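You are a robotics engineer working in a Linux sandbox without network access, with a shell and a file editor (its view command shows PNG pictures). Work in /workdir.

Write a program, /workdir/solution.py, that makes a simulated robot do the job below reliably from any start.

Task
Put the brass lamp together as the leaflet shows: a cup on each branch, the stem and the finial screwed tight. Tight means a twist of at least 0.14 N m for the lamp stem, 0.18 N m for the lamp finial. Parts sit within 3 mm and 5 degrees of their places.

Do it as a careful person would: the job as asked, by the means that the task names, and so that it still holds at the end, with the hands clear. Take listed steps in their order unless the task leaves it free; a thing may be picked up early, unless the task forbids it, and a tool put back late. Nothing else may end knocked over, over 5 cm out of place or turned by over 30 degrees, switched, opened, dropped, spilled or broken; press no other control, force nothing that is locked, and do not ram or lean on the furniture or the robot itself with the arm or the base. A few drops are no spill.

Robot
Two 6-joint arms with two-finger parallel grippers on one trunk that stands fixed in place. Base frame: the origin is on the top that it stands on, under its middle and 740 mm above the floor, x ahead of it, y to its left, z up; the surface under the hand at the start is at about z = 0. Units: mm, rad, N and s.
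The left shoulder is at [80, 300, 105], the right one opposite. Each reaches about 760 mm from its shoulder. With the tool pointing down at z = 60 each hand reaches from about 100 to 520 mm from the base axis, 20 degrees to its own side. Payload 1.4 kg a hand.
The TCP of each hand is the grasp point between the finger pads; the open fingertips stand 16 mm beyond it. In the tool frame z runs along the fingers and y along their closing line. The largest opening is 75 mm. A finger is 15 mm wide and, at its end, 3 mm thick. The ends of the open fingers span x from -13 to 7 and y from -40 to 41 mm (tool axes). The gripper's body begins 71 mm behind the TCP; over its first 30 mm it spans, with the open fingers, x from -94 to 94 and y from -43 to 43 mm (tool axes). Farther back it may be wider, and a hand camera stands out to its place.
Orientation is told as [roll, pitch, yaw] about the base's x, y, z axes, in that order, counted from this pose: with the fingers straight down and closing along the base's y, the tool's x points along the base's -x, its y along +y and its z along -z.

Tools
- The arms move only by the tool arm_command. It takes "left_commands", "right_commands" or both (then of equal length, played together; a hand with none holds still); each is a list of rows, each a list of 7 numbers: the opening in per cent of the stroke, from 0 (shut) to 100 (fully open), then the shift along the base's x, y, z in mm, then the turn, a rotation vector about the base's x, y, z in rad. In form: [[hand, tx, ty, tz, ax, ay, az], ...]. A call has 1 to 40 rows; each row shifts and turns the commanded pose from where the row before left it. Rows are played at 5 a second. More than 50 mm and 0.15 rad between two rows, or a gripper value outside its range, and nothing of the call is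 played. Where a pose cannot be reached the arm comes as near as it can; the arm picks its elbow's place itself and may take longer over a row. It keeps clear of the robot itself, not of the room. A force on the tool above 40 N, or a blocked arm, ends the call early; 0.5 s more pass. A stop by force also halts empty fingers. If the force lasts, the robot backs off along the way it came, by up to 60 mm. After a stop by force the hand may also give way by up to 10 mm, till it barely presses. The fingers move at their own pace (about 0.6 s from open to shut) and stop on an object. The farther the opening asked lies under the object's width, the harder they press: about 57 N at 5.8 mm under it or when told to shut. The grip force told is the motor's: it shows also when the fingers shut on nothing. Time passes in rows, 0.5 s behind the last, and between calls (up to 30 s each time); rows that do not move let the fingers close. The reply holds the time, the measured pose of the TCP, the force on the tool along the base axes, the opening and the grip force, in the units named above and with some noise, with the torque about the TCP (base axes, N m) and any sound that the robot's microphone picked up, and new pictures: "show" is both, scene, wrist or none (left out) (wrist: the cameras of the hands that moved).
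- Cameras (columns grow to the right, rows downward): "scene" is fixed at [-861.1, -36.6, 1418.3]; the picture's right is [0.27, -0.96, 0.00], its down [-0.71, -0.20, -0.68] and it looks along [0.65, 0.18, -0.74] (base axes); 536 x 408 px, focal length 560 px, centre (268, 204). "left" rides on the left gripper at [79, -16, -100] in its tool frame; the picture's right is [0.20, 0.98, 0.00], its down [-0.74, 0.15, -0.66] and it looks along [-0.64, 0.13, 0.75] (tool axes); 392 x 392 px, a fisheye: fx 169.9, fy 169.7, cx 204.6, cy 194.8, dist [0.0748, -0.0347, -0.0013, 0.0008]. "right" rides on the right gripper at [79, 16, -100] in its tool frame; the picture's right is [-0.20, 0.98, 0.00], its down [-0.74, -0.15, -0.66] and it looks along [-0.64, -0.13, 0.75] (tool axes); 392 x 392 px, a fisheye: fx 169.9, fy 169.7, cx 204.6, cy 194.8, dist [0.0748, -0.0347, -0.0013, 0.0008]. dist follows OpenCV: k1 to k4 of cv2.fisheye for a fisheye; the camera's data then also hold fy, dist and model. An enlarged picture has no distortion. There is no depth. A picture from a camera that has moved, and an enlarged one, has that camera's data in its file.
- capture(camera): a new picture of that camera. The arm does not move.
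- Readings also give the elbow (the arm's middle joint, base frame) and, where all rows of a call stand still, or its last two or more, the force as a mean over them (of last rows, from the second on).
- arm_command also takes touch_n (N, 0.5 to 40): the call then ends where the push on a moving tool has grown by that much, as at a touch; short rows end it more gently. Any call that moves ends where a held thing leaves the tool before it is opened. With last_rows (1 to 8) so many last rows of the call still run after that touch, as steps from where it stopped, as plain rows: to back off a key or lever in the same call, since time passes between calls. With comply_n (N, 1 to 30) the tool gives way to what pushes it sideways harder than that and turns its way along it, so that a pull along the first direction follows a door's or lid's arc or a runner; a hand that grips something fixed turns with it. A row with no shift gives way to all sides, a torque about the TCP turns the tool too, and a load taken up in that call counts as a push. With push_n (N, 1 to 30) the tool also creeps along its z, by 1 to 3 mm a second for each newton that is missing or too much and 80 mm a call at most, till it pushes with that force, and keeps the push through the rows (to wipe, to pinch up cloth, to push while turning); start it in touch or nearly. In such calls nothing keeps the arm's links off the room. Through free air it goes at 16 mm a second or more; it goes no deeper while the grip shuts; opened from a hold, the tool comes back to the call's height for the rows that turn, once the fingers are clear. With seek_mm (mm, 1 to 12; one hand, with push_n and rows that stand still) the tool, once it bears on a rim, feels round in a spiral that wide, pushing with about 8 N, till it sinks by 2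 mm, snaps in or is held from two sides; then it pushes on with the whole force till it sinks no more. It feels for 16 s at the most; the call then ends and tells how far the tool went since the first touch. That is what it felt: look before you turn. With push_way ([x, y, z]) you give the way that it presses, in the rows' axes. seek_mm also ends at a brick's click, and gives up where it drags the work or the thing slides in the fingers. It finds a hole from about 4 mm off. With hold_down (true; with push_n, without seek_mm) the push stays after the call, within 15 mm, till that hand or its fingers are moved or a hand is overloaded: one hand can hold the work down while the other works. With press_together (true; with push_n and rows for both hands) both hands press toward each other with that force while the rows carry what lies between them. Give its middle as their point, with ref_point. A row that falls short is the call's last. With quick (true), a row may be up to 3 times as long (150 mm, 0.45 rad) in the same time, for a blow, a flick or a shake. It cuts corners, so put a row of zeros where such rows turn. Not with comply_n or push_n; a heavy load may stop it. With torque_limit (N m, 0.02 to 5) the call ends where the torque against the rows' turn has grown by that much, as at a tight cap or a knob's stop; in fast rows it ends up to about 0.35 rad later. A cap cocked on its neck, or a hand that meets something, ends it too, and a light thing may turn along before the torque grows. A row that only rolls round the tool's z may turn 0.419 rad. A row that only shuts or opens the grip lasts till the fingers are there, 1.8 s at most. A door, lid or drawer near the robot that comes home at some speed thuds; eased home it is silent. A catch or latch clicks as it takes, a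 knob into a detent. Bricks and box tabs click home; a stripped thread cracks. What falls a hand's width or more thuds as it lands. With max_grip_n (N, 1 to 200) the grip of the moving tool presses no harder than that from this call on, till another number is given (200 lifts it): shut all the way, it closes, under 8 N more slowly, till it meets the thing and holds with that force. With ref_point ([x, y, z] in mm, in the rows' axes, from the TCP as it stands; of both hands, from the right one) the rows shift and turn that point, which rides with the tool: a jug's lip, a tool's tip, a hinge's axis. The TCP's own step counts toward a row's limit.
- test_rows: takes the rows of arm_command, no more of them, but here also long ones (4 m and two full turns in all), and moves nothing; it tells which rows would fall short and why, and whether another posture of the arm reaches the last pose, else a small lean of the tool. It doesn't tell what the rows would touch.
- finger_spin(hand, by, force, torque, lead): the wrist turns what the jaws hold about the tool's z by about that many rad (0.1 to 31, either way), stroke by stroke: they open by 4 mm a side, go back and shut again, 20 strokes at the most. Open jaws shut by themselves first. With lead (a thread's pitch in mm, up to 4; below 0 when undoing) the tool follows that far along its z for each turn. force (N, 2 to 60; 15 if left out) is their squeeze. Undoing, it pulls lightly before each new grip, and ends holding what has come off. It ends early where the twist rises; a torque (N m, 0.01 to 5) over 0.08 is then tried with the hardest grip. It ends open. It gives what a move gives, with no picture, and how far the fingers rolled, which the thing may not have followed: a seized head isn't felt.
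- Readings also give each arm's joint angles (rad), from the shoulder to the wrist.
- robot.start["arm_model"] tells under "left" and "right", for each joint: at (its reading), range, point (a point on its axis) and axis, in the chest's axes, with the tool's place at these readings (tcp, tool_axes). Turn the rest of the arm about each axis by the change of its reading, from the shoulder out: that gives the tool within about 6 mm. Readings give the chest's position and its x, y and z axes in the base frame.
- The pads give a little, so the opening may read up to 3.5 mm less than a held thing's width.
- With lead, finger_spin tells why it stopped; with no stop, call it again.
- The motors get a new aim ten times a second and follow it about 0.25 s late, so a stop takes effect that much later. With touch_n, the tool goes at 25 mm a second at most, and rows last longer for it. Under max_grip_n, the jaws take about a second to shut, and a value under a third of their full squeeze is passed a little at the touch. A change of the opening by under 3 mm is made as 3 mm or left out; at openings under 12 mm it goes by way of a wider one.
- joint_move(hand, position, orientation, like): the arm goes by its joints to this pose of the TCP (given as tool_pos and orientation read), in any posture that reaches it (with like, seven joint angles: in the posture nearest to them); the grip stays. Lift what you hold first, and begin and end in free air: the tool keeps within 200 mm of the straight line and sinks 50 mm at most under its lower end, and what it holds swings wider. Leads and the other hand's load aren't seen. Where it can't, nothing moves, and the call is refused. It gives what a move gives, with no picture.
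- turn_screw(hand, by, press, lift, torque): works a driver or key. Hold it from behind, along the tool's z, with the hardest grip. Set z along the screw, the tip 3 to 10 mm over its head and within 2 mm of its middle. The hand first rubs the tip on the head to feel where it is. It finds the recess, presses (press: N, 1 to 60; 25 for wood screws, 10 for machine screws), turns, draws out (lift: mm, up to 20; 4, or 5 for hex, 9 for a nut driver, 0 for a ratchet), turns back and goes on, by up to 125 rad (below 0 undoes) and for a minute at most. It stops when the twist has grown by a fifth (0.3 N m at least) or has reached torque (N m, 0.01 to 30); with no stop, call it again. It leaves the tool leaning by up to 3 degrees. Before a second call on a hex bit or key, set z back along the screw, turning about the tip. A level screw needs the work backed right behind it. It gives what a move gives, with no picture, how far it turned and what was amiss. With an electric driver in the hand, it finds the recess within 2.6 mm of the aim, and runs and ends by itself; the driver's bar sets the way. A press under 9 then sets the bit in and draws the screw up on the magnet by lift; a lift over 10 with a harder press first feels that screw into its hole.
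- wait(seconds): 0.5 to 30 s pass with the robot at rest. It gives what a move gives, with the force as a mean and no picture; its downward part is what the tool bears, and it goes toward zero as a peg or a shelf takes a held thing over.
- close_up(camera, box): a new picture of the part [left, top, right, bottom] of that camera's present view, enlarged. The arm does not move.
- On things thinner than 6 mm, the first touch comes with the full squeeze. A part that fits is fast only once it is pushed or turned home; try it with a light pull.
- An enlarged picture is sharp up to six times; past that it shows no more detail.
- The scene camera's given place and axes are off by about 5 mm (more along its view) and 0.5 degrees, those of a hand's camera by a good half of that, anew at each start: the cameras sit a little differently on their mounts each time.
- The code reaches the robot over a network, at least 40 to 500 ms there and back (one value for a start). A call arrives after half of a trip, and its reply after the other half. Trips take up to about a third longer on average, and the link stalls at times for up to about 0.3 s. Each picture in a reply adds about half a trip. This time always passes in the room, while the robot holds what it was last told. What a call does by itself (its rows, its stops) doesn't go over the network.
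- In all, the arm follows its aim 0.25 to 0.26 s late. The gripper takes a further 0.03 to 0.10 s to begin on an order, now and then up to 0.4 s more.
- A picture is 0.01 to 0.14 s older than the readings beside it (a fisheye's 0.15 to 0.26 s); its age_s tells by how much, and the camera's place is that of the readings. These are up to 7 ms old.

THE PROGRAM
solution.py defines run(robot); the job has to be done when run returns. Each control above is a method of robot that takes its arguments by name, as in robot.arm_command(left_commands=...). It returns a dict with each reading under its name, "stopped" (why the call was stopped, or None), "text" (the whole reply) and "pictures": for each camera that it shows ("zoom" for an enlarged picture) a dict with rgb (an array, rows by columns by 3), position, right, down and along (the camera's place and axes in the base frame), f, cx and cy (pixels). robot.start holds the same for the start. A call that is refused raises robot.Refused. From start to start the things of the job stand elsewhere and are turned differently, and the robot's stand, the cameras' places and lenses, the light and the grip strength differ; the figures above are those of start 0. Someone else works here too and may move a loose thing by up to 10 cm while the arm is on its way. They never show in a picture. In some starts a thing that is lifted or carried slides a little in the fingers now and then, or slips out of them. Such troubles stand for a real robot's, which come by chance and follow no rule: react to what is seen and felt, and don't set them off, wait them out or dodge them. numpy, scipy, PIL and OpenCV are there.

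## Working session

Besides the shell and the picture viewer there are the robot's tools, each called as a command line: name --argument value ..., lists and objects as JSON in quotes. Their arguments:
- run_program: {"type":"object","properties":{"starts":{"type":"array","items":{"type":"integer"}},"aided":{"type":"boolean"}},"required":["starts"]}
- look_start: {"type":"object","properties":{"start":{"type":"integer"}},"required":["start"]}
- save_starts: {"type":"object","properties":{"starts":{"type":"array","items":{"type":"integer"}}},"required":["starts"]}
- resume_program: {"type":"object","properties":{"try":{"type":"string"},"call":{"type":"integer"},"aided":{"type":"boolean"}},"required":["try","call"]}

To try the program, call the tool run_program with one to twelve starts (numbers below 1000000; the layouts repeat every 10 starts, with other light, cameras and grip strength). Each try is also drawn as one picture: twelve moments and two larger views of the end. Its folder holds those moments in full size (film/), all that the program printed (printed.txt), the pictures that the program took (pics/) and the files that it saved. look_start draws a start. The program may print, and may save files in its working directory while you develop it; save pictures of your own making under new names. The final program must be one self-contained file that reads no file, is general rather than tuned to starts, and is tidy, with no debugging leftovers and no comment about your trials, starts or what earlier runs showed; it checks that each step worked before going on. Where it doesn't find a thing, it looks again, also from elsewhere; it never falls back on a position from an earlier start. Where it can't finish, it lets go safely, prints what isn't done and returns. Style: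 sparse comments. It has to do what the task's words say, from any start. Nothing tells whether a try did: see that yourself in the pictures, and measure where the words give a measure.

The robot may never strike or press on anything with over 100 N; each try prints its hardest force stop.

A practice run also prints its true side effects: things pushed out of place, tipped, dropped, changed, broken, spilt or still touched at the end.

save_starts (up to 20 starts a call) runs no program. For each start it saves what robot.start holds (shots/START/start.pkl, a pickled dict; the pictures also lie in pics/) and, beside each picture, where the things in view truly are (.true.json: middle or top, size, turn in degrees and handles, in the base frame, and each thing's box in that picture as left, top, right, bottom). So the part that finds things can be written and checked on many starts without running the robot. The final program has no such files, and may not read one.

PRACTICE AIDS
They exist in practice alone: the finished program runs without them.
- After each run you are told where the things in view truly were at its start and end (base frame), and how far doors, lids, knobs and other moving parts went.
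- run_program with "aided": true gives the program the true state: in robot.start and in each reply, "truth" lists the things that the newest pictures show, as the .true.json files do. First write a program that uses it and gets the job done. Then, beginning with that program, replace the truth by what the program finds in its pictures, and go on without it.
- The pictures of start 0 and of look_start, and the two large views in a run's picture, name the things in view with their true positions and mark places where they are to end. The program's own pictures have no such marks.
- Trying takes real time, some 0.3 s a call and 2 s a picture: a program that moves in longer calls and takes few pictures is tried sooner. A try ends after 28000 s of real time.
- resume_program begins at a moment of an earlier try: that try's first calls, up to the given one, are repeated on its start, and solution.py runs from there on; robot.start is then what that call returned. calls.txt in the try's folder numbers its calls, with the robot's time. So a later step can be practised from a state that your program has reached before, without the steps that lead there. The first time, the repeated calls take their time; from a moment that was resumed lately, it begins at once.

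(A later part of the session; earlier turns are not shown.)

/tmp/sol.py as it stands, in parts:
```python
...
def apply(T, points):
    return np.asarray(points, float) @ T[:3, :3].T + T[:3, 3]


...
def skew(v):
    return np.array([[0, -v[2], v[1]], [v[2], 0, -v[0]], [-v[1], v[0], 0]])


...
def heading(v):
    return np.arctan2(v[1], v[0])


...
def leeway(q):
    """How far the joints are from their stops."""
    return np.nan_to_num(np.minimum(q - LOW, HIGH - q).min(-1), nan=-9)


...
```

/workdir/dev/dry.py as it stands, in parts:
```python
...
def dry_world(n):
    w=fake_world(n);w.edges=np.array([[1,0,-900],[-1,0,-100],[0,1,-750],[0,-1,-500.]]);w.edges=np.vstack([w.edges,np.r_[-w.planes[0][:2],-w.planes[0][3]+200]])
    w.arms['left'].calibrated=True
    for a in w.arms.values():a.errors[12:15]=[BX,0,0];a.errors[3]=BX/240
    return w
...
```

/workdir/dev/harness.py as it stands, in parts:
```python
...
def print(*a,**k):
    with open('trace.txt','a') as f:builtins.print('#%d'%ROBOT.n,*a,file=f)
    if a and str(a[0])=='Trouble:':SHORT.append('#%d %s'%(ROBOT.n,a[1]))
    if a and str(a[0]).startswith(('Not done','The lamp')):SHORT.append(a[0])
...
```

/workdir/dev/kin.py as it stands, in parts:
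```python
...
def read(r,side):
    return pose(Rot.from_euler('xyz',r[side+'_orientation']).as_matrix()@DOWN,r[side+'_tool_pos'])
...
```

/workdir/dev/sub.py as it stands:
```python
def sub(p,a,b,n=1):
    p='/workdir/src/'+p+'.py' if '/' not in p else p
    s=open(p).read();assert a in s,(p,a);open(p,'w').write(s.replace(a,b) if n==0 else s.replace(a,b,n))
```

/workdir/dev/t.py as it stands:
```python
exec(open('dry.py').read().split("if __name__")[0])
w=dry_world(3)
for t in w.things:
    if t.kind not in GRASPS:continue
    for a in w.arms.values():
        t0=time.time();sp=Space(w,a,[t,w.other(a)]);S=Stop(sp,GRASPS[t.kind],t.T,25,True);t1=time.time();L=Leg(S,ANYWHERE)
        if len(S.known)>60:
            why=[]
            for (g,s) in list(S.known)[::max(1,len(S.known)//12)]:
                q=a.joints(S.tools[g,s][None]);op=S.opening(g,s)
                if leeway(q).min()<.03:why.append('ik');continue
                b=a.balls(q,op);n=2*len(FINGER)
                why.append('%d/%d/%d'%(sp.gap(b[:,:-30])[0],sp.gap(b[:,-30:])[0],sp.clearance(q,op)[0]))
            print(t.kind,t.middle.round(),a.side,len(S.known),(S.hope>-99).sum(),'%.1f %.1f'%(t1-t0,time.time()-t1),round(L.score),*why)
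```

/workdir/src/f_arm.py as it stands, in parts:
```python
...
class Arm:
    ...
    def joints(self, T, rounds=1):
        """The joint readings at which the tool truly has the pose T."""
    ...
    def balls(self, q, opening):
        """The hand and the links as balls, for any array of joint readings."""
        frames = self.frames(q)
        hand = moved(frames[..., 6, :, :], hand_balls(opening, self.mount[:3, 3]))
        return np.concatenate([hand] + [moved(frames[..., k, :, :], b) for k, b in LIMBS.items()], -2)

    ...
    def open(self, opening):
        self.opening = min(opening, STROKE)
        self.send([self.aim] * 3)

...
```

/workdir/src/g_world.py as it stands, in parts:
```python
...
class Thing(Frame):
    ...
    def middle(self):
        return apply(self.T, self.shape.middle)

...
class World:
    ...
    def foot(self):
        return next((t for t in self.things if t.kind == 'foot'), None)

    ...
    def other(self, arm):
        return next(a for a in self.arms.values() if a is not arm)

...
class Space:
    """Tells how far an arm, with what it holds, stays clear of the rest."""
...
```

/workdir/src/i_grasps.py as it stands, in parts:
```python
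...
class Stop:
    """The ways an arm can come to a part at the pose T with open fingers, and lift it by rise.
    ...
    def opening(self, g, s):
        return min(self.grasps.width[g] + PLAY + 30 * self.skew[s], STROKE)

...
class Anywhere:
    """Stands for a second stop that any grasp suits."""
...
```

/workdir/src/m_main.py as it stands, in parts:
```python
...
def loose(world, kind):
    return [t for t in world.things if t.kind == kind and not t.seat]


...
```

```bash
cd /workdir/dev; export OMP_NUM_THREADS=1; sed -i '1s/.*/exec(open("dry.py").read().rsplit("if __name__",1)[0])/' t.py; python t.py;  cat /tmp/bash_jobs.1000/d1bd54b528d9/stdout
```

```text
branch [435. 518.  21.] left 1173 3704 0.0 2.5 -19 30/-28/30 26/-28/26 16/-28/16 20/-28/20 30/-28/30 30/-28/30 5/-28/5 -22/-28/-22 -10/-28/-10 -35/-28/-35 -13/-28/-13 12/-28/12 30/-28/30
branch [772. 394.  21.] left 544 781 0.0 0.8 -3 -58/-28/-58 -70/-28/-70 -56/-28/-56 -37/-28/-37 -96/-28/-96 -45/-28/-45 -32/-28/-32 -75/-28/-75 -39/-28/-39 -93/-28/-93 -72/-28/-72 -89/-28/-89 -64/-28/-64
cup [429.   6.  16.] left 248 693 0.0 0.6 8 19/-28/19 -3/-28/-3 -50/-28/-50 0/-28/0 -47/-28/-47 25/-28/25 2/-28/2 -21/-28/-21 -24/-28/-24 30/-28/30 -20/-28/-20 -23/-28/-23 -22/-28/-22
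cup [429.   6.  16.] right 268 655 0.0 0.7 7 19/-28/19 -28/-28/-28 24/-28/24 -24/-28/-24 8/-28/8 10/-28/10 -22/-28/-22 -7/-28/-7 -69/-28/-69 4/-28/4 -20/-28/-21 -7/-28/-7 -31/-28/-31
branch [740. 250.  21.] left 732 873 0.0 1.2 -22 -49/-28/-49 -23/-28/-23 -77/-29/-77 -74/-32/-74 -62/-28/-62 -82/-31/-82 -61/-28/-61 -11/-31/-31 -13/-28/-13 -78/-33/-78 -24/-28/-24 -8/-28/-8
cup [ 30. 126.  16.] left 486 1011 0.0 1.0 9 -12/-28/-89 7/-28/-7 6/-28/-4 2/-28/-27 -7/-28/-7 -45/-60/-220 -24/-28/-24 -1/-28/-48 -8/-28/-8 28/-28/-21 5/-28/-17 -7/-28/-7 4/-28/-194
cup [ 30. 126.  16.] right 447 837 0.0 0.9 8 -13/-28/-93 6/-28/6 -50/-28/-134 -27/-28/-148 -58/-59/-272 -10/-28/-10 10/-28/1 -63/-28/-295 -46/-28/-71 5/-28/-18 0/-42/-42 -45/-28/-45 -22/-28/-22
branch [332. 267.  21.] left 1335 4319 0.0 3.2 -21 28/-28/28 14/-28/14 15/-28/15 21/-28/21 -13/-28/-13 -2/-28/-2 -4/-28/-4 -11/-28/-11 30/-28/30 -5/-28/-5 30/-28/30 -13/-28/-13 -46/-28/-46
branch [332. 267.  21.] right 1042 1542 0.0 2.3 -22 11/-28/11 -9/-28/-9 10/-28/10 -11/-28/-11 -2/-28/-2 -59/-28/-59 -95/-28/-95 -23/-28/-23 -62/-28/-62 13/-28/13 -30/-28/-30 -11/-28/-11 18/-28/18
cup [183. 136.  16.] left 317 1093 0.0 0.7 5 18/-28/18 -2/-28/-2 0/-28/0 19/-28/19 0/-28/0 -24/-28/-28 21/-28/-74 3/-28/-1 -23/-28/-27 22/-28/-112 -5/-28/-5 -22/-28/-23 -31/-28/-31
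cup [183. 136.  16.] right 262 749 0.0 0.7 9 11/-28/11 -4/-28/-4 -50/-28/-50 -2/-28/-2 -47/-28/-47 -10/-28/-10 9/-28/9 -22/-28/-22 -7/-28/-7 -15/-28/-15 4/-28/4 -45/-28/-45 -15/-28/-15
branch [595. 280.   9.] left 1436 1832 0.0 2.5 -15 -11/-28/-11 -7/-28/-7 -7/-28/-7 -27/-28/-27 -44/-28/-44 -2/-28/-2 -26/-36/-36 0/-28/0 -27/-28/-27 -1/-28/-1 0/-28/0 -36/-28/-36 -30/-28/-30
branch [595. 280.   9.] right 84 85 0.0 0.2 -20 -44/-28/-44 -39/-28/-39 -52/-28/-52 -55/-28/-55 -57/-28/-57 -24/-30/-30 -30/-28/-30 -16/-28/-16 -20/-28/-20 -69/-28/-69 -56/-28/-56 -33/-28/-33
cup [239.  94.  16.] left 278 1012 0.0 0.7 6 20/-28/20 -7/-28/-7 -9/-28/-9 0/-28/0 -10/-28/-10 -24/-28/-24 5/-28/5 -14/-28/-14 -23/-28/-23 4/-28/4 -11/-28/-11 -22/-28/-22 -31/-28/-31
cup [239.  94.  16.] right 239 815 0.0 0.5 9 10/-28/10 -4/-28/-4 -50/-28/-50 -5/-28/-5 -47/-28/-47 -8/-28/-8 2/-28/2 -22/-28/-22 -7/-28/-7 -12/-28/-12 -4/-28/-4 -45/-28/-45 -11/-28/-11
dish [ 127. -117.    5.] left 392 475 0.0 1.1 7 -46/-28/-46 -13/-28/-95 5/-28/5 5/-28/5 5/-28/5 -44/-28/-44 6/-28/6 -5/-28/-5 8/-28/8 7/-28/7 -43/-28/-166 -67/-28/-67 -27/-30/-47
dish [ 127. -117.    5.] right 503 573 0.0 1.3 7 -31/-28/-31 -11/-28/-11 6/-28/6 -13/-28/-92 5/-28/5 -16/-46/-107 -10/-28/-10 4/-28/-133 7/-28/7 7/-28/7 -19/-64/-118 -39/-53/-177 6/-28/-144
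spacer [386. 370.  11.] left 396 785 0.0 0.9 7 -21/-28/-21 4/-28/4 7/-28/7 7/-28/7 -2/-28/-2 -17/-28/-17 -26/-35/-35 -6/-28/-6 10/-28/10 -12/-28/-12 -23/-28/-23 -4/-28/-4
bowl [ 258. -171.   11.] left 192 322 0.0 0.7 6 12/-28/12 12/-28/12 12/-28/12 1/-28/1 -13/-28/-13 -36/-28/-36 -9/-28/-9 -34/-28/-34 -58/-28/-58 -8/-28/-8 -33/-28/-33 -57/-28/-57
bowl [ 258. -171.   11.] right 267 662 0.0 1.0 7 12/-28/12 12/-28/12 12/-28/12 12/-28/12 12/-28/12 12/-28/12 13/-28/13 10/-28/10 12/-28/12 -12/-28/-12 -35/-28/-35 -6/-28/-6 -8/-28/-8
stem [337. 135.  14.] left 834 7653 0.1 1.9 -15 6/-28/6 -2/-28/-2 -36/-28/-36 -30/-28/-30 -4/-28/-4 7/-28/7 -2/-28/-2 15/-28/15 -33/-28/-33 -17/-28/-17 -23/-48/-48 -27/-28/-27 -29/-28/-29
stem [337. 135.  14.] right 2533 9358 0.1 5.7 -17 1/-28/1 0/-28/0 -28/-28/-28 -1/-28/-1 7/-28/7 -27/-28/-27 -22/-28/-22 -31/-28/-31 -11/-28/-11 7/-28/7 -13/-28/-13 -15/-28/-15 -44/-28/-44
finial [586. 121.  13.] left 3669 8953 0.1 8.0 -19 5/-28/5 1/-28/1 -40/-28/-40 -45/-28/-45 -17/-28/-17 2/-28/2 -7/-28/-7 -2/-28/-2 -83/-28/-83 5/-28/5 10/-28/10 0/-28/0 -3/-28/-3
finial [586. 121.  13.] right 726 2431 0.1 1.4 9 -23/-28/-23 -65/-28/-65 -87/-28/-87 -63/-28/-63 -24/-28/-24 -61/-28/-61 -70/-28/-70 -23/-28/-23 -67/-28/-67 -85/-28/-85 -68/-28/-68 -27/-28/-27 -13/-28/-13
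cup [127.  80.  16.] left 384 1070 0.0 0.8 5 20/-28/20 7/-28/2 -8/-28/-8 -24/-28/-24 -32/-43/-146 -14/-28/-14 22/-28/-25 -33/-41/-153 -23/-28/-23 20/-28/-6 -7/-28/-7 -47/-43/-207
cup [127.  80.  16.] right 311 922 0.0 0.6 8 20/-28/20 -28/-28/-106 -39/-28/-197 7/-28/7 -8/-28/-16 -24/-28/-24 -7/-28/-7 -22/-28/-110 -46/-28/-46 -23/-28/-23 4/-28/4 -19/-28/-79 -22/-28/-22
```

```bash
cd /workdir/dev; kill -- -$(cat /tmp/bash_jobs.1000/d1bd54b528d9/pid); export OMP_NUM_THREADS=1; cat > e1.py <<'E'
from sub import sub
sub('i_grasps','''class Anywhere:
    """Stands for a second stop that any grasp suits."""
    hope = np.zeros((1, 1))

    def best(self, g, least):
        return 0, 0


ANYWHERE = Anywhere()


''','')
sub('i_grasps','''        return top, variant

''','''        return top, variant

    def feasible(self, least=-27.):
        merit = self.grasps.merit
        return any(self.best(g, least - merit[g])[1] is not None for g in np.argsort(-merit - self.hope.max(1)))

''')
sub('k_plan',"if Leg(stop, ANYWHERE)}","if stop.feasible()}")
sub('m_main',"any(Leg(stop, ANYWHERE, 2) for stop in stops)","any(stop.feasible(-3) for stop in stops)")
E
PYTHONPATH=. python e1.py; (timeout 560 python dry.py 0 1 2 3 4 > /tmp/d1 2>&1 &  timeout 560 python dry.py 5 6 7 8 9 > /tmp/d2 2>&1; wait); cat /tmp/d1 /tmp/d2 | cut -c1-700
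```

```text
0 [] 21s |1s bra:30 bra:28 bra:28 bra:25 bra:20 cup:28 cup:27 cup:27 cup:25 cup:23 ste:25 l arc130 w29 dis:22 spa:22 bow:24 fin(668,524>340,520,0,z0)[23]:17 fin[23]:25 l arc90 w26
Trouble: the stem is out of reach
Trouble: the stem is out of reach
Trouble: the stem is out of reach
Trouble: the stem is out of reach
Trouble: the stem is out of reach
Trouble: the stem is out of reach
Trouble: the stem is out of reach
Trouble: the stem is out of reach
Trouble: the stem is out of reach
Trouble: the stem is out of reach
Trouble: the stem is out of reach
1 ['1 x stem not fitted', '1 x dish not fitted', '1 x spacer not fitted', '1 x bowl not fitted', '1 x finial not fitted'] 291s |44s bra:29 bra:28 bra:28 bra[22]:20 bra[22]:20 cup:28 cup:28 cup:27 cup:27 cup:26
Trouble: 
Trouble: 
Trouble: 
2 [] 55s catch1 tilt69 RAKE catch5 tilt60 RAKE catch10 tilt57 RAKE |28s bra:30 bra:28 bra[22]:23 bra[22]:22 bra(796,356>182,558,7,z0):11 bra:28 cup:28 cup:27 cup:27 cup:26 cup:20 ste(690,349>240,580,0,z0):18 ste:27 l arc130 w29 dis:22 spa:22 bow:24 fin(731,269>251,580,92,z0)[58]:7 fin:25 l arc110 w26
3 [] 18s |2s bra:29 bra:22 bra[22]:17 bra(740,250>340,496,7,z0)[22]:15 bra:28 bra(772,394>377,561,7,z0)[22]:9 bra:30 cup:28 cup:28 cup:28 cup:28 cup:27 ste:20 l arc130 w29 dis:22 spa:23 bow:24 fin:20 l arc110 w26
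4 [] 28s cup(490,37>240,540,0,z0):28 |4s bra:28 bra:27 bra:25 bra[22]:23 bra[22]:18 cup:28 cup:28 cup:28 cup:27 cup:26 ste:21 l arc130 w29 dis:20 spa:23 bow:24 fin(663,269>185,65,92,z0):20 fin:26 l arc110 w26
Trouble: 
Trouble: 
Trouble: 
5 [] 47s catch3 tilt60 RAKE catch3 tilt63 RAKE catch8 tilt60 RAKE |24s bra:28 bra:28 bra[22]:22 bra[22]:21 bra:19 cup:28 cup:28 cup:27 cup:26 cup:24 ste[27]:21 l arc119 w29 dis:22 spa:21 bow:24 fin(725,349>305,594,92,z0):10 fin:21 l arc100 w26
6 [] 26s |1s bra:29 bra:28 bra:28 bra:22 bra[22]:21 cup:28 cup:28 cup:28 cup:27 Rcup:28 ste:25 l arc130 w29 dis:20 spa:23 Rbow:24 fin:22 l arc110 w26
7 [] 36s |3s bra:30 bra:28 bra:25 bra:24 bra:18 cup:28 cup:28 cup:27 cup:27 cup:26 ste(586,306>334,479,91,z0):25 ste:25 l arc119 w29 dis:22 spa(479,132>260,580,0,z0):22 spa:22 bow:24 fin:20 l arc100 w26
8 [] 21s |1s bra:29 bra:28 bra:27 bra[22]:21 bra[22]:21 cup:28 cup:28 cup:28 cup:27 cup:27 ste(386,38>19,545,91,z0):23 ste:25 l arc119 w29 dis:21 spa(281,307>300,580,0,z0):19 spa:23 bow:24 fin:23 l arc90 w26
9 [] 33s |2s bra:27 bra:26 bra:25 bra:24 bra:23 cup:28 cup:27 cup:27 cup:26 cup:23 ste(213,208>414,439,91,z0):16 ste:25 l arc130 w29 dis:20 spa:23 bow:24 fin(624,208>274,565,92,z0):22 fin:26 l arc110 w26
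```

```bash
cd /workdir/dev; export OMP_NUM_THREADS=1; cat > t.py <<'E'
exec(open("dry.py").read().rsplit("if __name__",1)[0])
w=dry_world(1);t=loose(w,'stem')[0];print(t.T,t.middle,w.foot.middle)
for a in w.arms.values():
    sp=Space(w,a,[t,w.other(a)]);S=Stop(sp,GRASPS[t.kind],t.T,25,True);print(a.side,(S.hope>-99).sum(),S.feasible(),S.feasible(-99))
    for g,s in np.argwhere(S.hope>-99)[::max(1,(S.hope>-99).sum()//15)]:
        q=a.joints(S.tools[g,s][None]);b=a.balls(q,S.opening(g,s))[0]
        gaps=[sp.gap(x[None,None])[0] for x in b];k=np.argmin(gaps[:-len(LIMBS[1])-len(LIMBS[2])-len(LIMBS[3])-len(LIMBS[0])])
        print(S.grasps.width[g],S.grasps.merit[g].round(),S.hope[g,s].round(),round(S.gap(g,s),1),k,b[k].round(),round(gaps[k]),leeway(q))
print([(x.kind,x.middle.round()) for x in w.things])
E
python t.py
```

```text
[[ -0.03  -0.67   0.74 379.46]
 [ -0.02   0.74   0.67  29.59]
 [ -1.     0.    -0.03  16.42]
 [  0.     0.     0.     1.  ]] [431.  76.  14.] [394. 198.  60.]
left 10710 False False
29.0 6.0 -15.0 -21.4 46 [353.  77. -13.  10.] -21 [0.15]
29.0 5.0 -8.0 -24.8 142 [355. 165.  84.  32.] -25 [0.49]
29.0 -2.0 -6.0 -26.8 142 [413. 201.  50.  32.] -26 [0.27]
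29.0 -1.0 -9.0 -10.4 156 [423. 203.  38.  17.] -10 [0.3]
29.0 8.0 -11.0 -2.3 105 [315.  53. -28.  10.] -36 [0.14]
27.8 -10.0 -8.0 -19.6 106 [473.  17. 118.  12.] -13 [0.51]
27.8 2.0 -12.0 -23.6 52 [423. 181. -15.  10.] -23 [0.32]
27.8 2.0 -11.0 -13.9 53 [425.  83. -16.   2.] -14 [0.62]
27.8 -1.0 1.0 -34.2 137 [392.  -6.  45.  12.] -12 [0.37]
32.0 -2.0 -14.0 -10.7 0 [367.  38. -13.   2.] -11 [0.1]
32.0 -5.0 -9.0 -31.4 144 [412. 200.  88.  32.] -31 [0.27]
32.0 -9.0 -1.0 -2.0 0 [400.  18.  29.   2.] -2 [0.45]
32.0 -9.0 -10.0 -21.3 105 [272.  25. -13.  10.] -21 [0.29]
7.0 -8.0 -6.0 -11.7 104 [501.  64.  95.  10.] -12 [0.61]
7.0 -6.0 -5.0 -4.9 60 [469.  91.  20.   2.] -5 [0.67]
right 6723 False False
29.0 6.0 -2.0 -81.4 156 [337. -25. -66.  17.] -81 [0.05]
29.0 6.0 -8.0 -31.2 156 [357. -65. -16.  17.] -31 [0.36]
29.0 3.0 -11.0 -35.4 144 [ 367. -115.   42.   32.] -34 [0.16]
29.0 6.0 -11.0 -12.1 0 [414.  66. -14.   2.] -12 [0.12]
29.0 3.0 -11.0 -35.9 141 [432. -31.  93.  32.] -21 [0.67]
27.8 -1.0 -9.0 -24.8 156 [326. -16.  -9.  17.] -25 [0.34]
27.8 2.0 -10.0 -12.3 145 [367. 159.  85.  16.] -12 [0.17]
27.8 -1.0 -7.0 -15.4 145 [387. 162. 108.  16.] -15 [0.26]
27.8 -1.0 -12.0 -11.3 106 [386. 164.  92.  12.] -11 [0.32]
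32.0 -3.0 -4.0 -28.2 142 [357. -94.  64.  32.] -28 [0.3]
32.0 -10.0 -5.0 -16.1 156 [253. -31.   5.  17.] -16 [0.53]
32.0 -3.0 -3.0 -4.2 61 [395.   8.  28.   2.] -4 [0.71]
32.0 -10.0 -6.0 -5.4 64 [397.   6.  34.   2.] -5 [0.76]
32.0 -5.0 -8.0 -36.2 142 [454. -13. 130.  32.] -35 [0.45]
7.0 -6.0 -3.0 -4.1 61 [464.  84.  20.   2.] -4 [0.87]
7.0 -18.0 -15.0 -35.7 144 [527. -62.  76.  32.] -30 [0.14]
[('foot', array([394., 198.,  60.])), ('branch', array([422., 603.,  21.])), ('cup', array([-80., 120.,  16.])), ('branch', array([532., 228.,  21.])), ('cup', array([207., 312.,  16.])), ('branch', array([293., 430.,  21.])), ('cup', array([  84., -128.,   16.])), ('branch', array([497., 686.,  21.])), ('cup', array([223., 172.,  16.])), ('branch', array([690., 283.,  21.])), ('dish', array([146., 224.,   5.])), ('spacer', array([351., 328.,  11.])), ('bowl', array([255., -11.,  11.])), ('stem', array([431.,  76.,  14.])), ('finial', array([674., 535.,  13.])), ('cup', array([ 76., 159.,  16.]))]
```

```bash
cd /workdir/dev; export OMP_NUM_THREADS=1; cat > e1.py <<'E'
from sub import sub
sub('i_grasps','''        may = np.nonzero((tools[..., 2, :] @ [-44, 0, -120, 1] > 36) & (tools[..., 2, :] @ [5, 0, 16, 1] > 1))
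''','''        lowest = (tools[..., 2, :] @ CORNERS.T).min(-1) - np.abs(tools[..., 2, 1]) * (grasps.width[:, None] + PLAY) / 2
        bulk = np.minimum(tools[..., 2, :] @ [-44, 0, -120, 1] - 36, tools[..., 2, :] @ np.r_[self.arm.mount[:3, 3] + [6, 0, -7], 1] - 18)
        may = np.nonzero((lowest > -1) & (bulk > 0))
''')
sub('i_grasps','PLAY = 16.\n','CORNERS = np.array([(7.3, 0, 16, 1), (2.5, 0, 16, 1), (-92, 0, -50, 1)])\nPLAY = 16.\n')
E
PYTHONPATH=. python e1.py; cat > t.py <<'E'
exec(open("dry.py").read().rsplit("if __name__",1)[0])
w=dry_world(1);t=loose(w,'stem')[0];print(w.leaflet.T[:2,3],heading(w.leaflet.T[:3,0])/DEG,apply(inv(w.leaflet.T)@t.T,[[0,0,0],[0,0,46],[0,0,138]]))
for a in w.arms.values():
    sp=Space(w,a,[t,w.other(a)]);S=Stop(sp,GRASPS[t.kind],t.T,25,True);print(a.side,(S.hope>-99).sum(),S.feasible(),S.feasible(-99))
    R=sorted([(S.gap(g,s),g,s) for g,s in np.argwhere(S.hope>-99)],reverse=True)
    for gp,g,s in R[:6]:
        print(round(gp,1),S.grasps.width[g],S.grasps.merit[g],S.hope[g,s].round(),S.skew[s]/DEG,S.tools[g,s][:3,2].round(2),S.tools[g,s][:3,1].round(2))
E
python t.py; cat layout1.json | python -c "
import json,sys
print([ (t['name'],t['centre'],t['yaw']) for t in json.load(sys.stdin) if 'stem' in t['name']])"; ls ../shots
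```

```text
[456.5  93.5] -44.400000000000006 [[-10.33 -99.57  16.42]
 [ -7.44 -53.68  14.82]
 [ -1.67  38.08  11.61]]
left 4244 False False
2.3 29.0 7.5 -6.0 24.0 [ 0.13  0.28 -0.95] [ 0.91 -0.41  0.  ]
2.3 29.0 4.5 -8.0 24.0 [ 0.45  0.15 -0.88] [ 0.31 -0.95  0.  ]
2.2 7.0 -8.0 -6.0 24.0 [ 0.14 -0.1  -0.98] [ 0.9  -0.4   0.17]
2.2 7.0 -6.5 -5.0 24.0 [ 0.71  0.23 -0.67] [-0.31  0.95 -0.  ]
2.1 7.0 -10.0 -5.0 24.0 [ 0.06  0.13 -0.99] [ 0.91 -0.41  0.  ]
2.1 7.0 -19.4 -6.0 24.0 [ 0.21  0.06 -0.98] [ 0.9  -0.4   0.17]
right 1754 False False
2.2 7.0 -6.5 -4.0 24.0 [ 0.71  0.23 -0.67] [-0.31  0.95 -0.  ]
2.2 7.0 -6.5 -4.0 24.0 [ 0.3   0.68 -0.67] [-0.91  0.41 -0.  ]
1.6 7.0 -8.5 -9.0 24.0 [ 0.68  0.52 -0.52] [-0.71  0.29 -0.64]
1.6 7.0 -8.5 -9.0 24.0 [ 0.58  0.62 -0.52] [-0.22  0.74  0.64]
1.5 7.0 -8.5 -7.0 24.0 [ 0.64  0.44 -0.63] [-0.28  0.9   0.34]
1.5 7.0 -8.5 -7.0 24.0 [ 0.5   0.59 -0.63] [-0.86  0.37 -0.34]
[('lamp stem', [431.0, 76.0, 14.0], 42.0)]
0
1
10
11
12
13
14
15
16
17
18
19
2
3
4
5
6
7
8
9
```

```bash
cd /workdir; wc -l src/*.py; ls runs
```

```text
   256 src/a_geom.py
    76 src/b_parts.py
   197 src/c_vision.py
   113 src/d_body.py
    80 src/e_belief.py
   179 src/f_arm.py
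   272 src/g_world.py
   111 src/h_moves.py
   160 src/i_grasps.py
   247 src/j_handle.py
   172 src/k_plan.py
   332 src/l_find.py
   221 src/m_main.py
  2416 total
002_start1
003_start9
004_start8
005_start11
005_start15
005_start20
005_start21
005_start22
005_start23
005_start24
005_start25
005_start26
005_start27
005_start28
005_start29
006_start21
006_start36
006_start8
007_start1
007_start8
008_start1
008_start8
009_start8
010_start8
011_start8
012_start8
013_start8
014_start8
015_start8
016_start41
016_start45
017_start44
017_start48
018_start44
019_start48
020_start48
021_start48
022_start42
022_start43
022_start45
022_start48
023_start48
024_start48
025_start6
025_start7
026_start3
027_start43
```

```bash
cd /workdir; cat src/a_geom.py src/b_parts.py
```

```text
"""Assembles the brass lamp: branches, cups, stem, drip dish, spacer, bowl, finial."""
import cv2
import numpy as np
from scipy.optimize import least_squares, linear_sum_assignment
from scipy.sparse.csgraph import dijkstra
from scipy.spatial import ConvexHull, cKDTree
from scipy.spatial.distance import cdist
from scipy.spatial.transform import Rotation

DEG = np.pi / 180
EX, EY, EZ = np.eye(3)


# ---------------------------------------------------------------- poses

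def rot(vector):
    return cv2.Rodrigues(np.asarray(vector, float))[0]


def rotvec(matrix):
    return Rotation.from_matrix(matrix[:3, :3]).as_rotvec()


def rx(a):
    c, s = np.cos(a), np.sin(a)
    return np.array([[1, 0, 0], [0, c, -s], [0, s, c]])


def ry(a):
    c, s = np.cos(a), np.sin(a)
    return np.array([[c, 0, s], [0, 1, 0], [-s, 0, c]])


def rz(a):
    c, s = np.cos(a), np.sin(a)
    return np.array([[c, -s, 0], [s, c, 0], [0, 0, 1]])


def pose(R=None, p=(0, 0, 0)):
    T = np.eye(4)
    if R is not None:
        T[:3, :3] = R
    T[:3, 3] = p
    return T


def shift(x=0., y=0., z=0.):
    return pose(None, (x, y, z))


def inv(T):
    return pose(T[:3, :3].T, -T[:3, :3].T @ T[:3, 3])


def apply(T, points):
    return np.asarray(points, float) @ T[:3, :3].T + T[:3, 3]


def twist(d):
    return pose(rot(d[3:]), d[:3])


def untwist(T):
    return np.r_[T[:3, 3], rotvec(T)]


def skew(v):
    return np.array([[0, -v[2], v[1]], [v[2], 0, -v[0]], [-v[1], v[0], 0]])


def adjoint(T):
    R = T[:3, :3]
    return np.block([[R, skew(T[:3, 3]) @ R], [np.zeros((3, 3)), R]])


def spread(mm, degrees):
    """Covariance of a twist."""
    return np.diag(np.r_[np.broadcast_to(mm, 3), np.broadcast_to(degrees, 3) * DEG] ** 2)


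def norm(v):
    return np.linalg.norm(v, axis=-1)


def unit(v):
    v = np.asarray(v, float)
    return v / np.maximum(norm(v), 1e-9)[..., None]


def wrap(a):
    return (a + np.pi) % (2 * np.pi) - np.pi


def angle(a, b):
    return np.arctan2(norm(np.cross(a, b)), np.dot(a, b))


def swing(a, b):
    """The least rotation that takes direction a to b."""
    return rot(unit(np.cross(a, b)) * angle(a, b))


def heading(v):
    return np.arctan2(v[1], v[0])


# ---------------------------------------------------------------- shapes

SHARP = np.cos(32 * DEG)


class Lathe:
    """A turned solid; the profile (r, z) runs up its outside."""

    def __init__(self, profile, at=(0, 0, 0), step=2.):
        self.profile, self.at = np.array(profile, float), np.array(at, float)
        a, b = self.profile[:-1], self.profile[1:]
        self.normals = unit((b - a)[:, ::-1] * [1, -1])
        edges, flanks = [], []
        closed = np.allclose(a[0], b[-1])
        for k in range(0 if closed else 1, len(a)):
            r, z = a[k]
            if r > .5:
                t = np.linspace(0, 2 * np.pi, max(16, int(step ** -1 * 2 * np.pi * np.ceil(r - .3))), endpoint=False)
                out = np.c_[np.cos(t), np.sin(t), 0 * t]
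                faces = [out * n[0] + EZ * n[1] for n in (self.normals[k - 1], self.normals[k])]
                edges.append(np.stack([out * r + EZ * z + self.at, np.cross(EZ, out), *faces], 1))
        for k in np.flatnonzero(np.abs(self.normals[:, 0]) > .05):
            n = max(1, int(round(norm(b[k] - a[k]) / step)))
            flanks += [np.r_[a[k] + (b[k] - a[k]) * (i + .5) / n, self.normals[k]] for i in range(n)]
        self.edges, self.flanks = np.concatenate(edges), np.array(flanks)

    def outline(self, eye):
        """Points and normals where the line of sight grazes the flanks."""
        e = eye - self.at
        r, z, nr, nz = np.tile(self.flanks, (2, 1)).T
        c = (r - nz * (e[2] - z) / nr) / max(np.hypot(e[0], e[1]), 1e-6)
        t = heading(e) + np.arccos(np.clip(c, -1, 1)) * np.repeat([1, -1], len(self.flanks))
        points = np.c_[r * np.cos(t), r * np.sin(t), z] + self.at
        return points, np.c_[nr * np.cos(t), nr * np.sin(t), nz], np.abs(c) < 1

    def hides(self, eye, points):
        e, d = eye - self.at, points - eye
        (r0, z0), (r1, z1) = self.profile[:-1].T, self.profile[1:].T
        flat = np.abs(z1 - z0) < 1e-3
        dz = np.where(np.abs(d[:, 2:]) < 1e-9, 1e-9, d[:, 2:])
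        A, B, C = (d[:, :2] ** 2).sum(1)[:, None], (d[:, :2] @ e[:2])[:, None], e[:2] @ e[:2]
        t = (z0[flat] - e[2]) / dz
        rr = A * t * t + 2 * B * t + C
        hit = ((t > 0) & (t < 1) & ((rr - r0[flat] ** 2) * (rr - r1[flat] ** 2) < 0)).any(1)
        r0, z0, r1, z1 = r0[~flat], z0[~flat], r1[~flat], z1[~flat]
        k = (r1 - r0) / (z1 - z0)
        u, v = r0 + k * (e[2] - z0), k * dz
        a, b, c = A - v * v + 1e-12, B - u * v, C - u * u
        disc = b * b - a * c
        root = np.sqrt(np.maximum(disc, 0))
        for t in ((-b - root) / a, (-b + root) / a):
            z = e[2] + t * dz
            hit |= ((disc > 0) & (t > 0) & (t < 1) & ((z - z0) * (z - z1) < 0)).any(1)
        return hit

    def triangles(self):
        t = np.linspace(0, 2 * np.pi, 21)
        r, z = self.profile.T[:, :, None]
        grid = np.stack([r * np.cos(t), r * np.sin(t), z + 0 * t], -1) + self.at
        a, b, c, d = grid[:-1, :-1], grid[:-1, 1:], grid[1:, 1:], grid[1:, :-1]
        return np.concatenate([np.stack(f, -2).reshape(-1, 3, 3) for f in ((a, b, c), (a, c, d))])


class Block:
    """A solid with flat faces, given as convex pieces; loops are the outlines of its side faces."""

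    def __init__(self, pieces, loops=(), width=0., T=np.eye(4), step=2.):
        faces, edges = [], []
        for piece in pieces:
            piece = np.array(piece, float)
            if piece.shape[1] == 2:
                piece = np.array([(x, y, z) for x, z in piece for y in (-width / 2, width / 2)])
            hull = ConvexHull(piece := apply(T, piece))
            for corners, plane in zip(piece[hull.simplices], hull.equations):
                turn = np.cross(corners[1] - corners[0], corners[2] - corners[0]) @ plane[:3]
                faces.append(corners if turn > 0 else corners[::-1])
        for loop, w in loops:
            a = np.array([(x, 0, z) for x, z in loop], float)
            along = np.roll(a, -1, 0) - a
            normals = np.cross(EY, unit(along))
            for k in range(len(a)):
                lines = [(a[k] + side * w / 2 * EY, along[k], normals[k], side * EY) for side in (-1, 1)]
                lines.append((a[k] - w / 2 * EY, w * EY, normals[k - 1], normals[k]))
                for start, run, n1, n2 in lines:
                    n = max(1, int(round(norm(run) / step)))
                    edges += [(start + run * (i + .5) / n, unit(run), n1, n2) for i in range(n)]
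        self.faces = np.array(faces)
        self.edges = np.array(edges).reshape(-1, 4, 3) @ T[:3, :3].T
        self.edges[:, 0] += T[:3, 3]

    def hides(self, eye, points):
        f = self.faces - eye
        n = np.cross(f[:, 1] - f[:, 0], f[:, 2] - f[:, 0])
        offset = (n * f[:, 0]).sum(1)
        f, n, offset = f[offset < 0], n[offset < 0], offset[offset < 0]
        d = points - eye
        hit = d @ n.T < offset
        for k in range(3):
            hit &= d @ np.cross(f[:, k], f[:, k - 2]).T <= 0
        return hit.any(1)

    def triangles(self):
        return self.faces


class Shape:
    def __init__(self, *solids):
        self.solids = solids
        self.edges = np.concatenate([s.edges for s in solids])
        self.faces = np.concatenate([s.triangles() for s in solids])
        corners = self.faces.reshape(-1, 3)
        self.hull = corners[ConvexHull(corners).vertices]
        self.middle = (corners.min(0) + corners.max(0)) / 2
        self.radius = norm(corners - self.middle).max()

    def surface(self, gap):
        """Points on the surface, about gap apart."""
        a, b, c = self.faces.transpose(1, 0, 2)
        counts = np.ceil(np.max([norm(b - a), norm(c - b), norm(a - c)], 0) / gap * 1.5 + 1e-6).astype(int)
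        points = []
        for n in np.unique(counts):
            weights = np.array([(i, j, n - i - j) for i in range(n + 1) for j in range(n + 1 - i)]) / n
            points.append((weights @ self.faces[counts == n]).reshape(-1, 3))
        points = np.vstack(points)
        points = points[np.argsort(-norm(points - self.middle))]
        return points[np.unique(np.round(points / gap), axis=0, return_index=True)[1]]

    def hides(self, eye, points):
        hit = np.zeros(len(points), bool)
        d = unit(points - eye)
        near = np.flatnonzero(norm(np.cross(d, self.middle - eye)) < self.radius)
        for solid in self.solids:
            near = near[~hit[near]]
            hit[near] = solid.hides(eye, points[near])
        return hit

    def candidates(self, eye):
        """Edge points, the normals of their sight planes, outward directions, use and contour flags."""
        p, t, n1, n2 = self.edges.transpose(1, 0, 2)
        v = eye - p
        front1, front2 = (n1 * v).sum(1) > 0, (n2 * v).sum(1) > 0
        m, out = unit(np.cross(v, t)), unit(n1 + n2)
        m *= np.where((m * out).sum(1) < 0, -1, 1)[:, None]
        contour = front1 != front2
        rows = [(p, m, out, contour | (front1 & front2 & ((n1 * n2).sum(1) < SHARP)), contour)]
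        for solid in self.solids:
            if isinstance(solid, Lathe):
                p, n, ok = solid.outline(eye)
                rows.append((p, n, n, ok, ok))
        return [np.concatenate(column) for column in zip(*rows)]
# ---------------------------------------------------------------- the parts (mm; z up as assembled)

def box(x0, x1, z0, z1):
    return [(x0, z0), (x1, z0), (x1, z1), (x0, z1)]


DIM = dict(
    foot=[(0, 0), (66, 0), (66, 4.9), (60, 4.9), (60.5, 9), (56.8, 14.5), (39, 24.2), (25, 33), (15.1, 45), (11.5, 54.5),
          (18.9, 58.8), (18.9, 62.8), (12.1, 67), (12.1, 83), (44, 83), (44, 87), (16, 87), (16, 109), (3.55, 109),
          (3.55, 117.9), (2.8, 119), (0, 119)],
    socket=[30, 9.82, 6, 7.25, 3.3, 87, 106.55],
    tab=[(-4.9, 0), (4.9, 0), (6.85, 3.3), (6.85, 41.9), (0, 51.9), (-6.85, 41.9), (-6.85, 3.3)],
    lower=[(6.85, 31.7), (17.3, 35.1), (21.2, 35.6), (25.5, 34.4), (28.2, 32), (40.2, 14.1), (44.3, 10.6), (50.9, 8.2),
           (68.3, 8.2), (73.8, 10.6), (77.8, 14.7), (80, 19.8), (80, 30.9)],
    upper=[(6.85, 39.4), (15.8, 42.5), (21.6, 43.1), (28.9, 41.2), (34.1, 36.6), (46, 19), (48.3, 17.1), (52, 15.5),
           (66.8, 15.5), (70.3, 17.2), (71.8, 19), (72.6, 21), (72.6, 30.9)],
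    thick=[5.6],
    peg=[(0, 30.9), (4.8, 30.9), (11, 35), (11, 37.1), (3.55, 37.1), (3.55, 46), (2, 49.2), (0, 49.2)],
    pegx=[76.3],
    cup=[(0, 14), (4, 14), (4, 0), (11.9, 0), (11.9, 2.9), (7.9, 7), (7.8, 10.1), (18.4, 17.6), (21.6, 22.5), (22.75, 28),
         (22.75, 31.9), (20.15, 31.9), (20.15, 23.9), (13, 20), (0, 18)],
    dish=[(4.5, 0), (22, 0), (29.2, 1.8), (29.25, 10), (26.65, 10), (25.1, 7), (12.1, 7), (11.1, 10), (4.5, 10), (4.5, 0)],
    spacer=[(4.45, 0), (9, 0), (13.5, 2), (16.5, 5.5), (17.8, 11), (16.5, 16.5), (13.5, 20), (9, 22), (4.45, 22), (4.45, 0)],
    bowl=[(4.45, 0), (20, 0), (39, 5), (47.9, 13.2), (47.9, 16.1), (45.35, 16.1), (41, 10.5), (33, 7), (11, 4), (11, 22.1),
          (4.45, 22.1), (4.45, 0)],
    stem=[(0, 14), (4, 14), (4, 1.5), (5.5, 0), (16, 0), (16, 12.1), (9, 19.1), (14.5, 34.2), (14.5, 52.4), (7.8, 66.6),
          (13.9, 72.6), (13.9, 75.7), (3.5, 75.7), (3.5, 137.5), (2.7, 138.8), (0, 138.8)],
    can=[(0, 0), (28.5, 0), (28.5, 192), (26, 195), (0, 195)],
    finial=[(0, 12), (4, 12), (4, 1.5), (5.5, 0), (13, 0), (13, 14), (8.1, 17.7), (6.9, 22), (12.2, 30), (10.6, 38), (.5, 58), (0, 58)],
)


def build(name, D=DIM):
    if name == 'foot':
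        x, a, b, c, d, z0, z1 = D['socket']
        solids = [Lathe(D['foot'], step=3.)]
        for k in range(5):
            T = pose(rz(k * 72 * DEG)) @ pose(rx(90 * DEG), (x, 0, (z0 + z1) / 2))
            walls = [box(-a, -c, -b, b), box(c, a, -b, b), box(-c, c, -b, -d), box(-c, c, d, b)]
            solids.append(Block(walls, [(box(-a, a, -b, b), z1 - z0), (box(-c, c, -d, d)[::-1], z1 - z0)], z1 - z0, T))
        return Shape(*solids)
    if name == 'branch':
        tab, lower, upper, w = [list(map(tuple, D[k])) for k in ('tab', 'lower', 'upper')] + [D['thick'][0]]
        bar = [[lower[k], lower[k + 1], upper[k + 1], upper[k]] for k in range(len(lower) - 1)]
        loop = tab[:3] + lower + upper[::-1] + tab[3:]
        return Shape(Block([tab] + bar, [(loop, w)], w), Lathe(D['peg'], (D['pegx'][0], 0, 0), 1.5))
    if name == 'rack':
        bars = [(box(-105, 105, 0, 6), 110, 0), (box(-100, 100, 6, 14), 16, 31)]
        bars += [(box(x - 9, x + 9, 6, 26), 24, -32) for x in range(-84, 85, 42)]
        return Shape(*[Block([side], [(side, w)], w, shift(y=y), 4.) for side, w, y in bars])
    return Shape(Lathe(D[name]))


SHAPES = {name: build(name) for name in ('foot', 'branch', 'cup', 'dish', 'spacer', 'bowl', 'stem', 'finial', 'rack', 'can')}


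def resting(kind, down, weight):
    """The pose of a part on the table, on the face of its hull that lies this way from its centre of weight."""
    hull = SHAPES[kind].hull
    faces = ConvexHull(hull).equations
    normal = faces[np.argmax(faces[:, :3] @ down / -(faces[:, :3] @ weight + faces[:, 3])), :3]
    if kind != 'branch':
        normal = np.array([np.hypot(*normal[:2]), 0, normal[2]])
    R = swing(normal, -EZ) if normal[2] < .99 else rx(np.pi)
    return pose(R, np.r_[-(R @ SHAPES[kind].middle)[:2], -(hull @ R[2]).min()])


# how each part may lie about; the first way is upright
RESTS = {kind: [resting(kind, down, np.array(weight)) for down in downs] for kind, weight, downs in (
    ('foot', (0, 0, 30), [-EZ]), ('branch', (36, 0, 25), [-EZ, EY, -EY]), ('cup', (0, 0, 17), [-EZ, EZ, EX]),
    ('dish', (0, 0, 4), [-EZ, EZ]), ('spacer', (0, 0, 11), [-EZ, EX]), ('bowl', (0, 0, 8), [-EZ, EZ]),
    ('stem', (0, 0, 40), [-EZ, EX]), ('finial', (0, 0, 20), [-EZ, EX]),
    ('rack', (0, 0, 4), [-EZ]), ('can', (0, 0, 99), [-EZ]))}
MASS = dict(branch=.05, cup=.12, dish=.12, spacer=.12, bowl=.28, stem=.37, finial=.13)
LEAN = np.array([150., 0, 266])
LEAFLET = Shape(Block([[(0, 0), (150, 266), (170, 0)]], width=420))
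```

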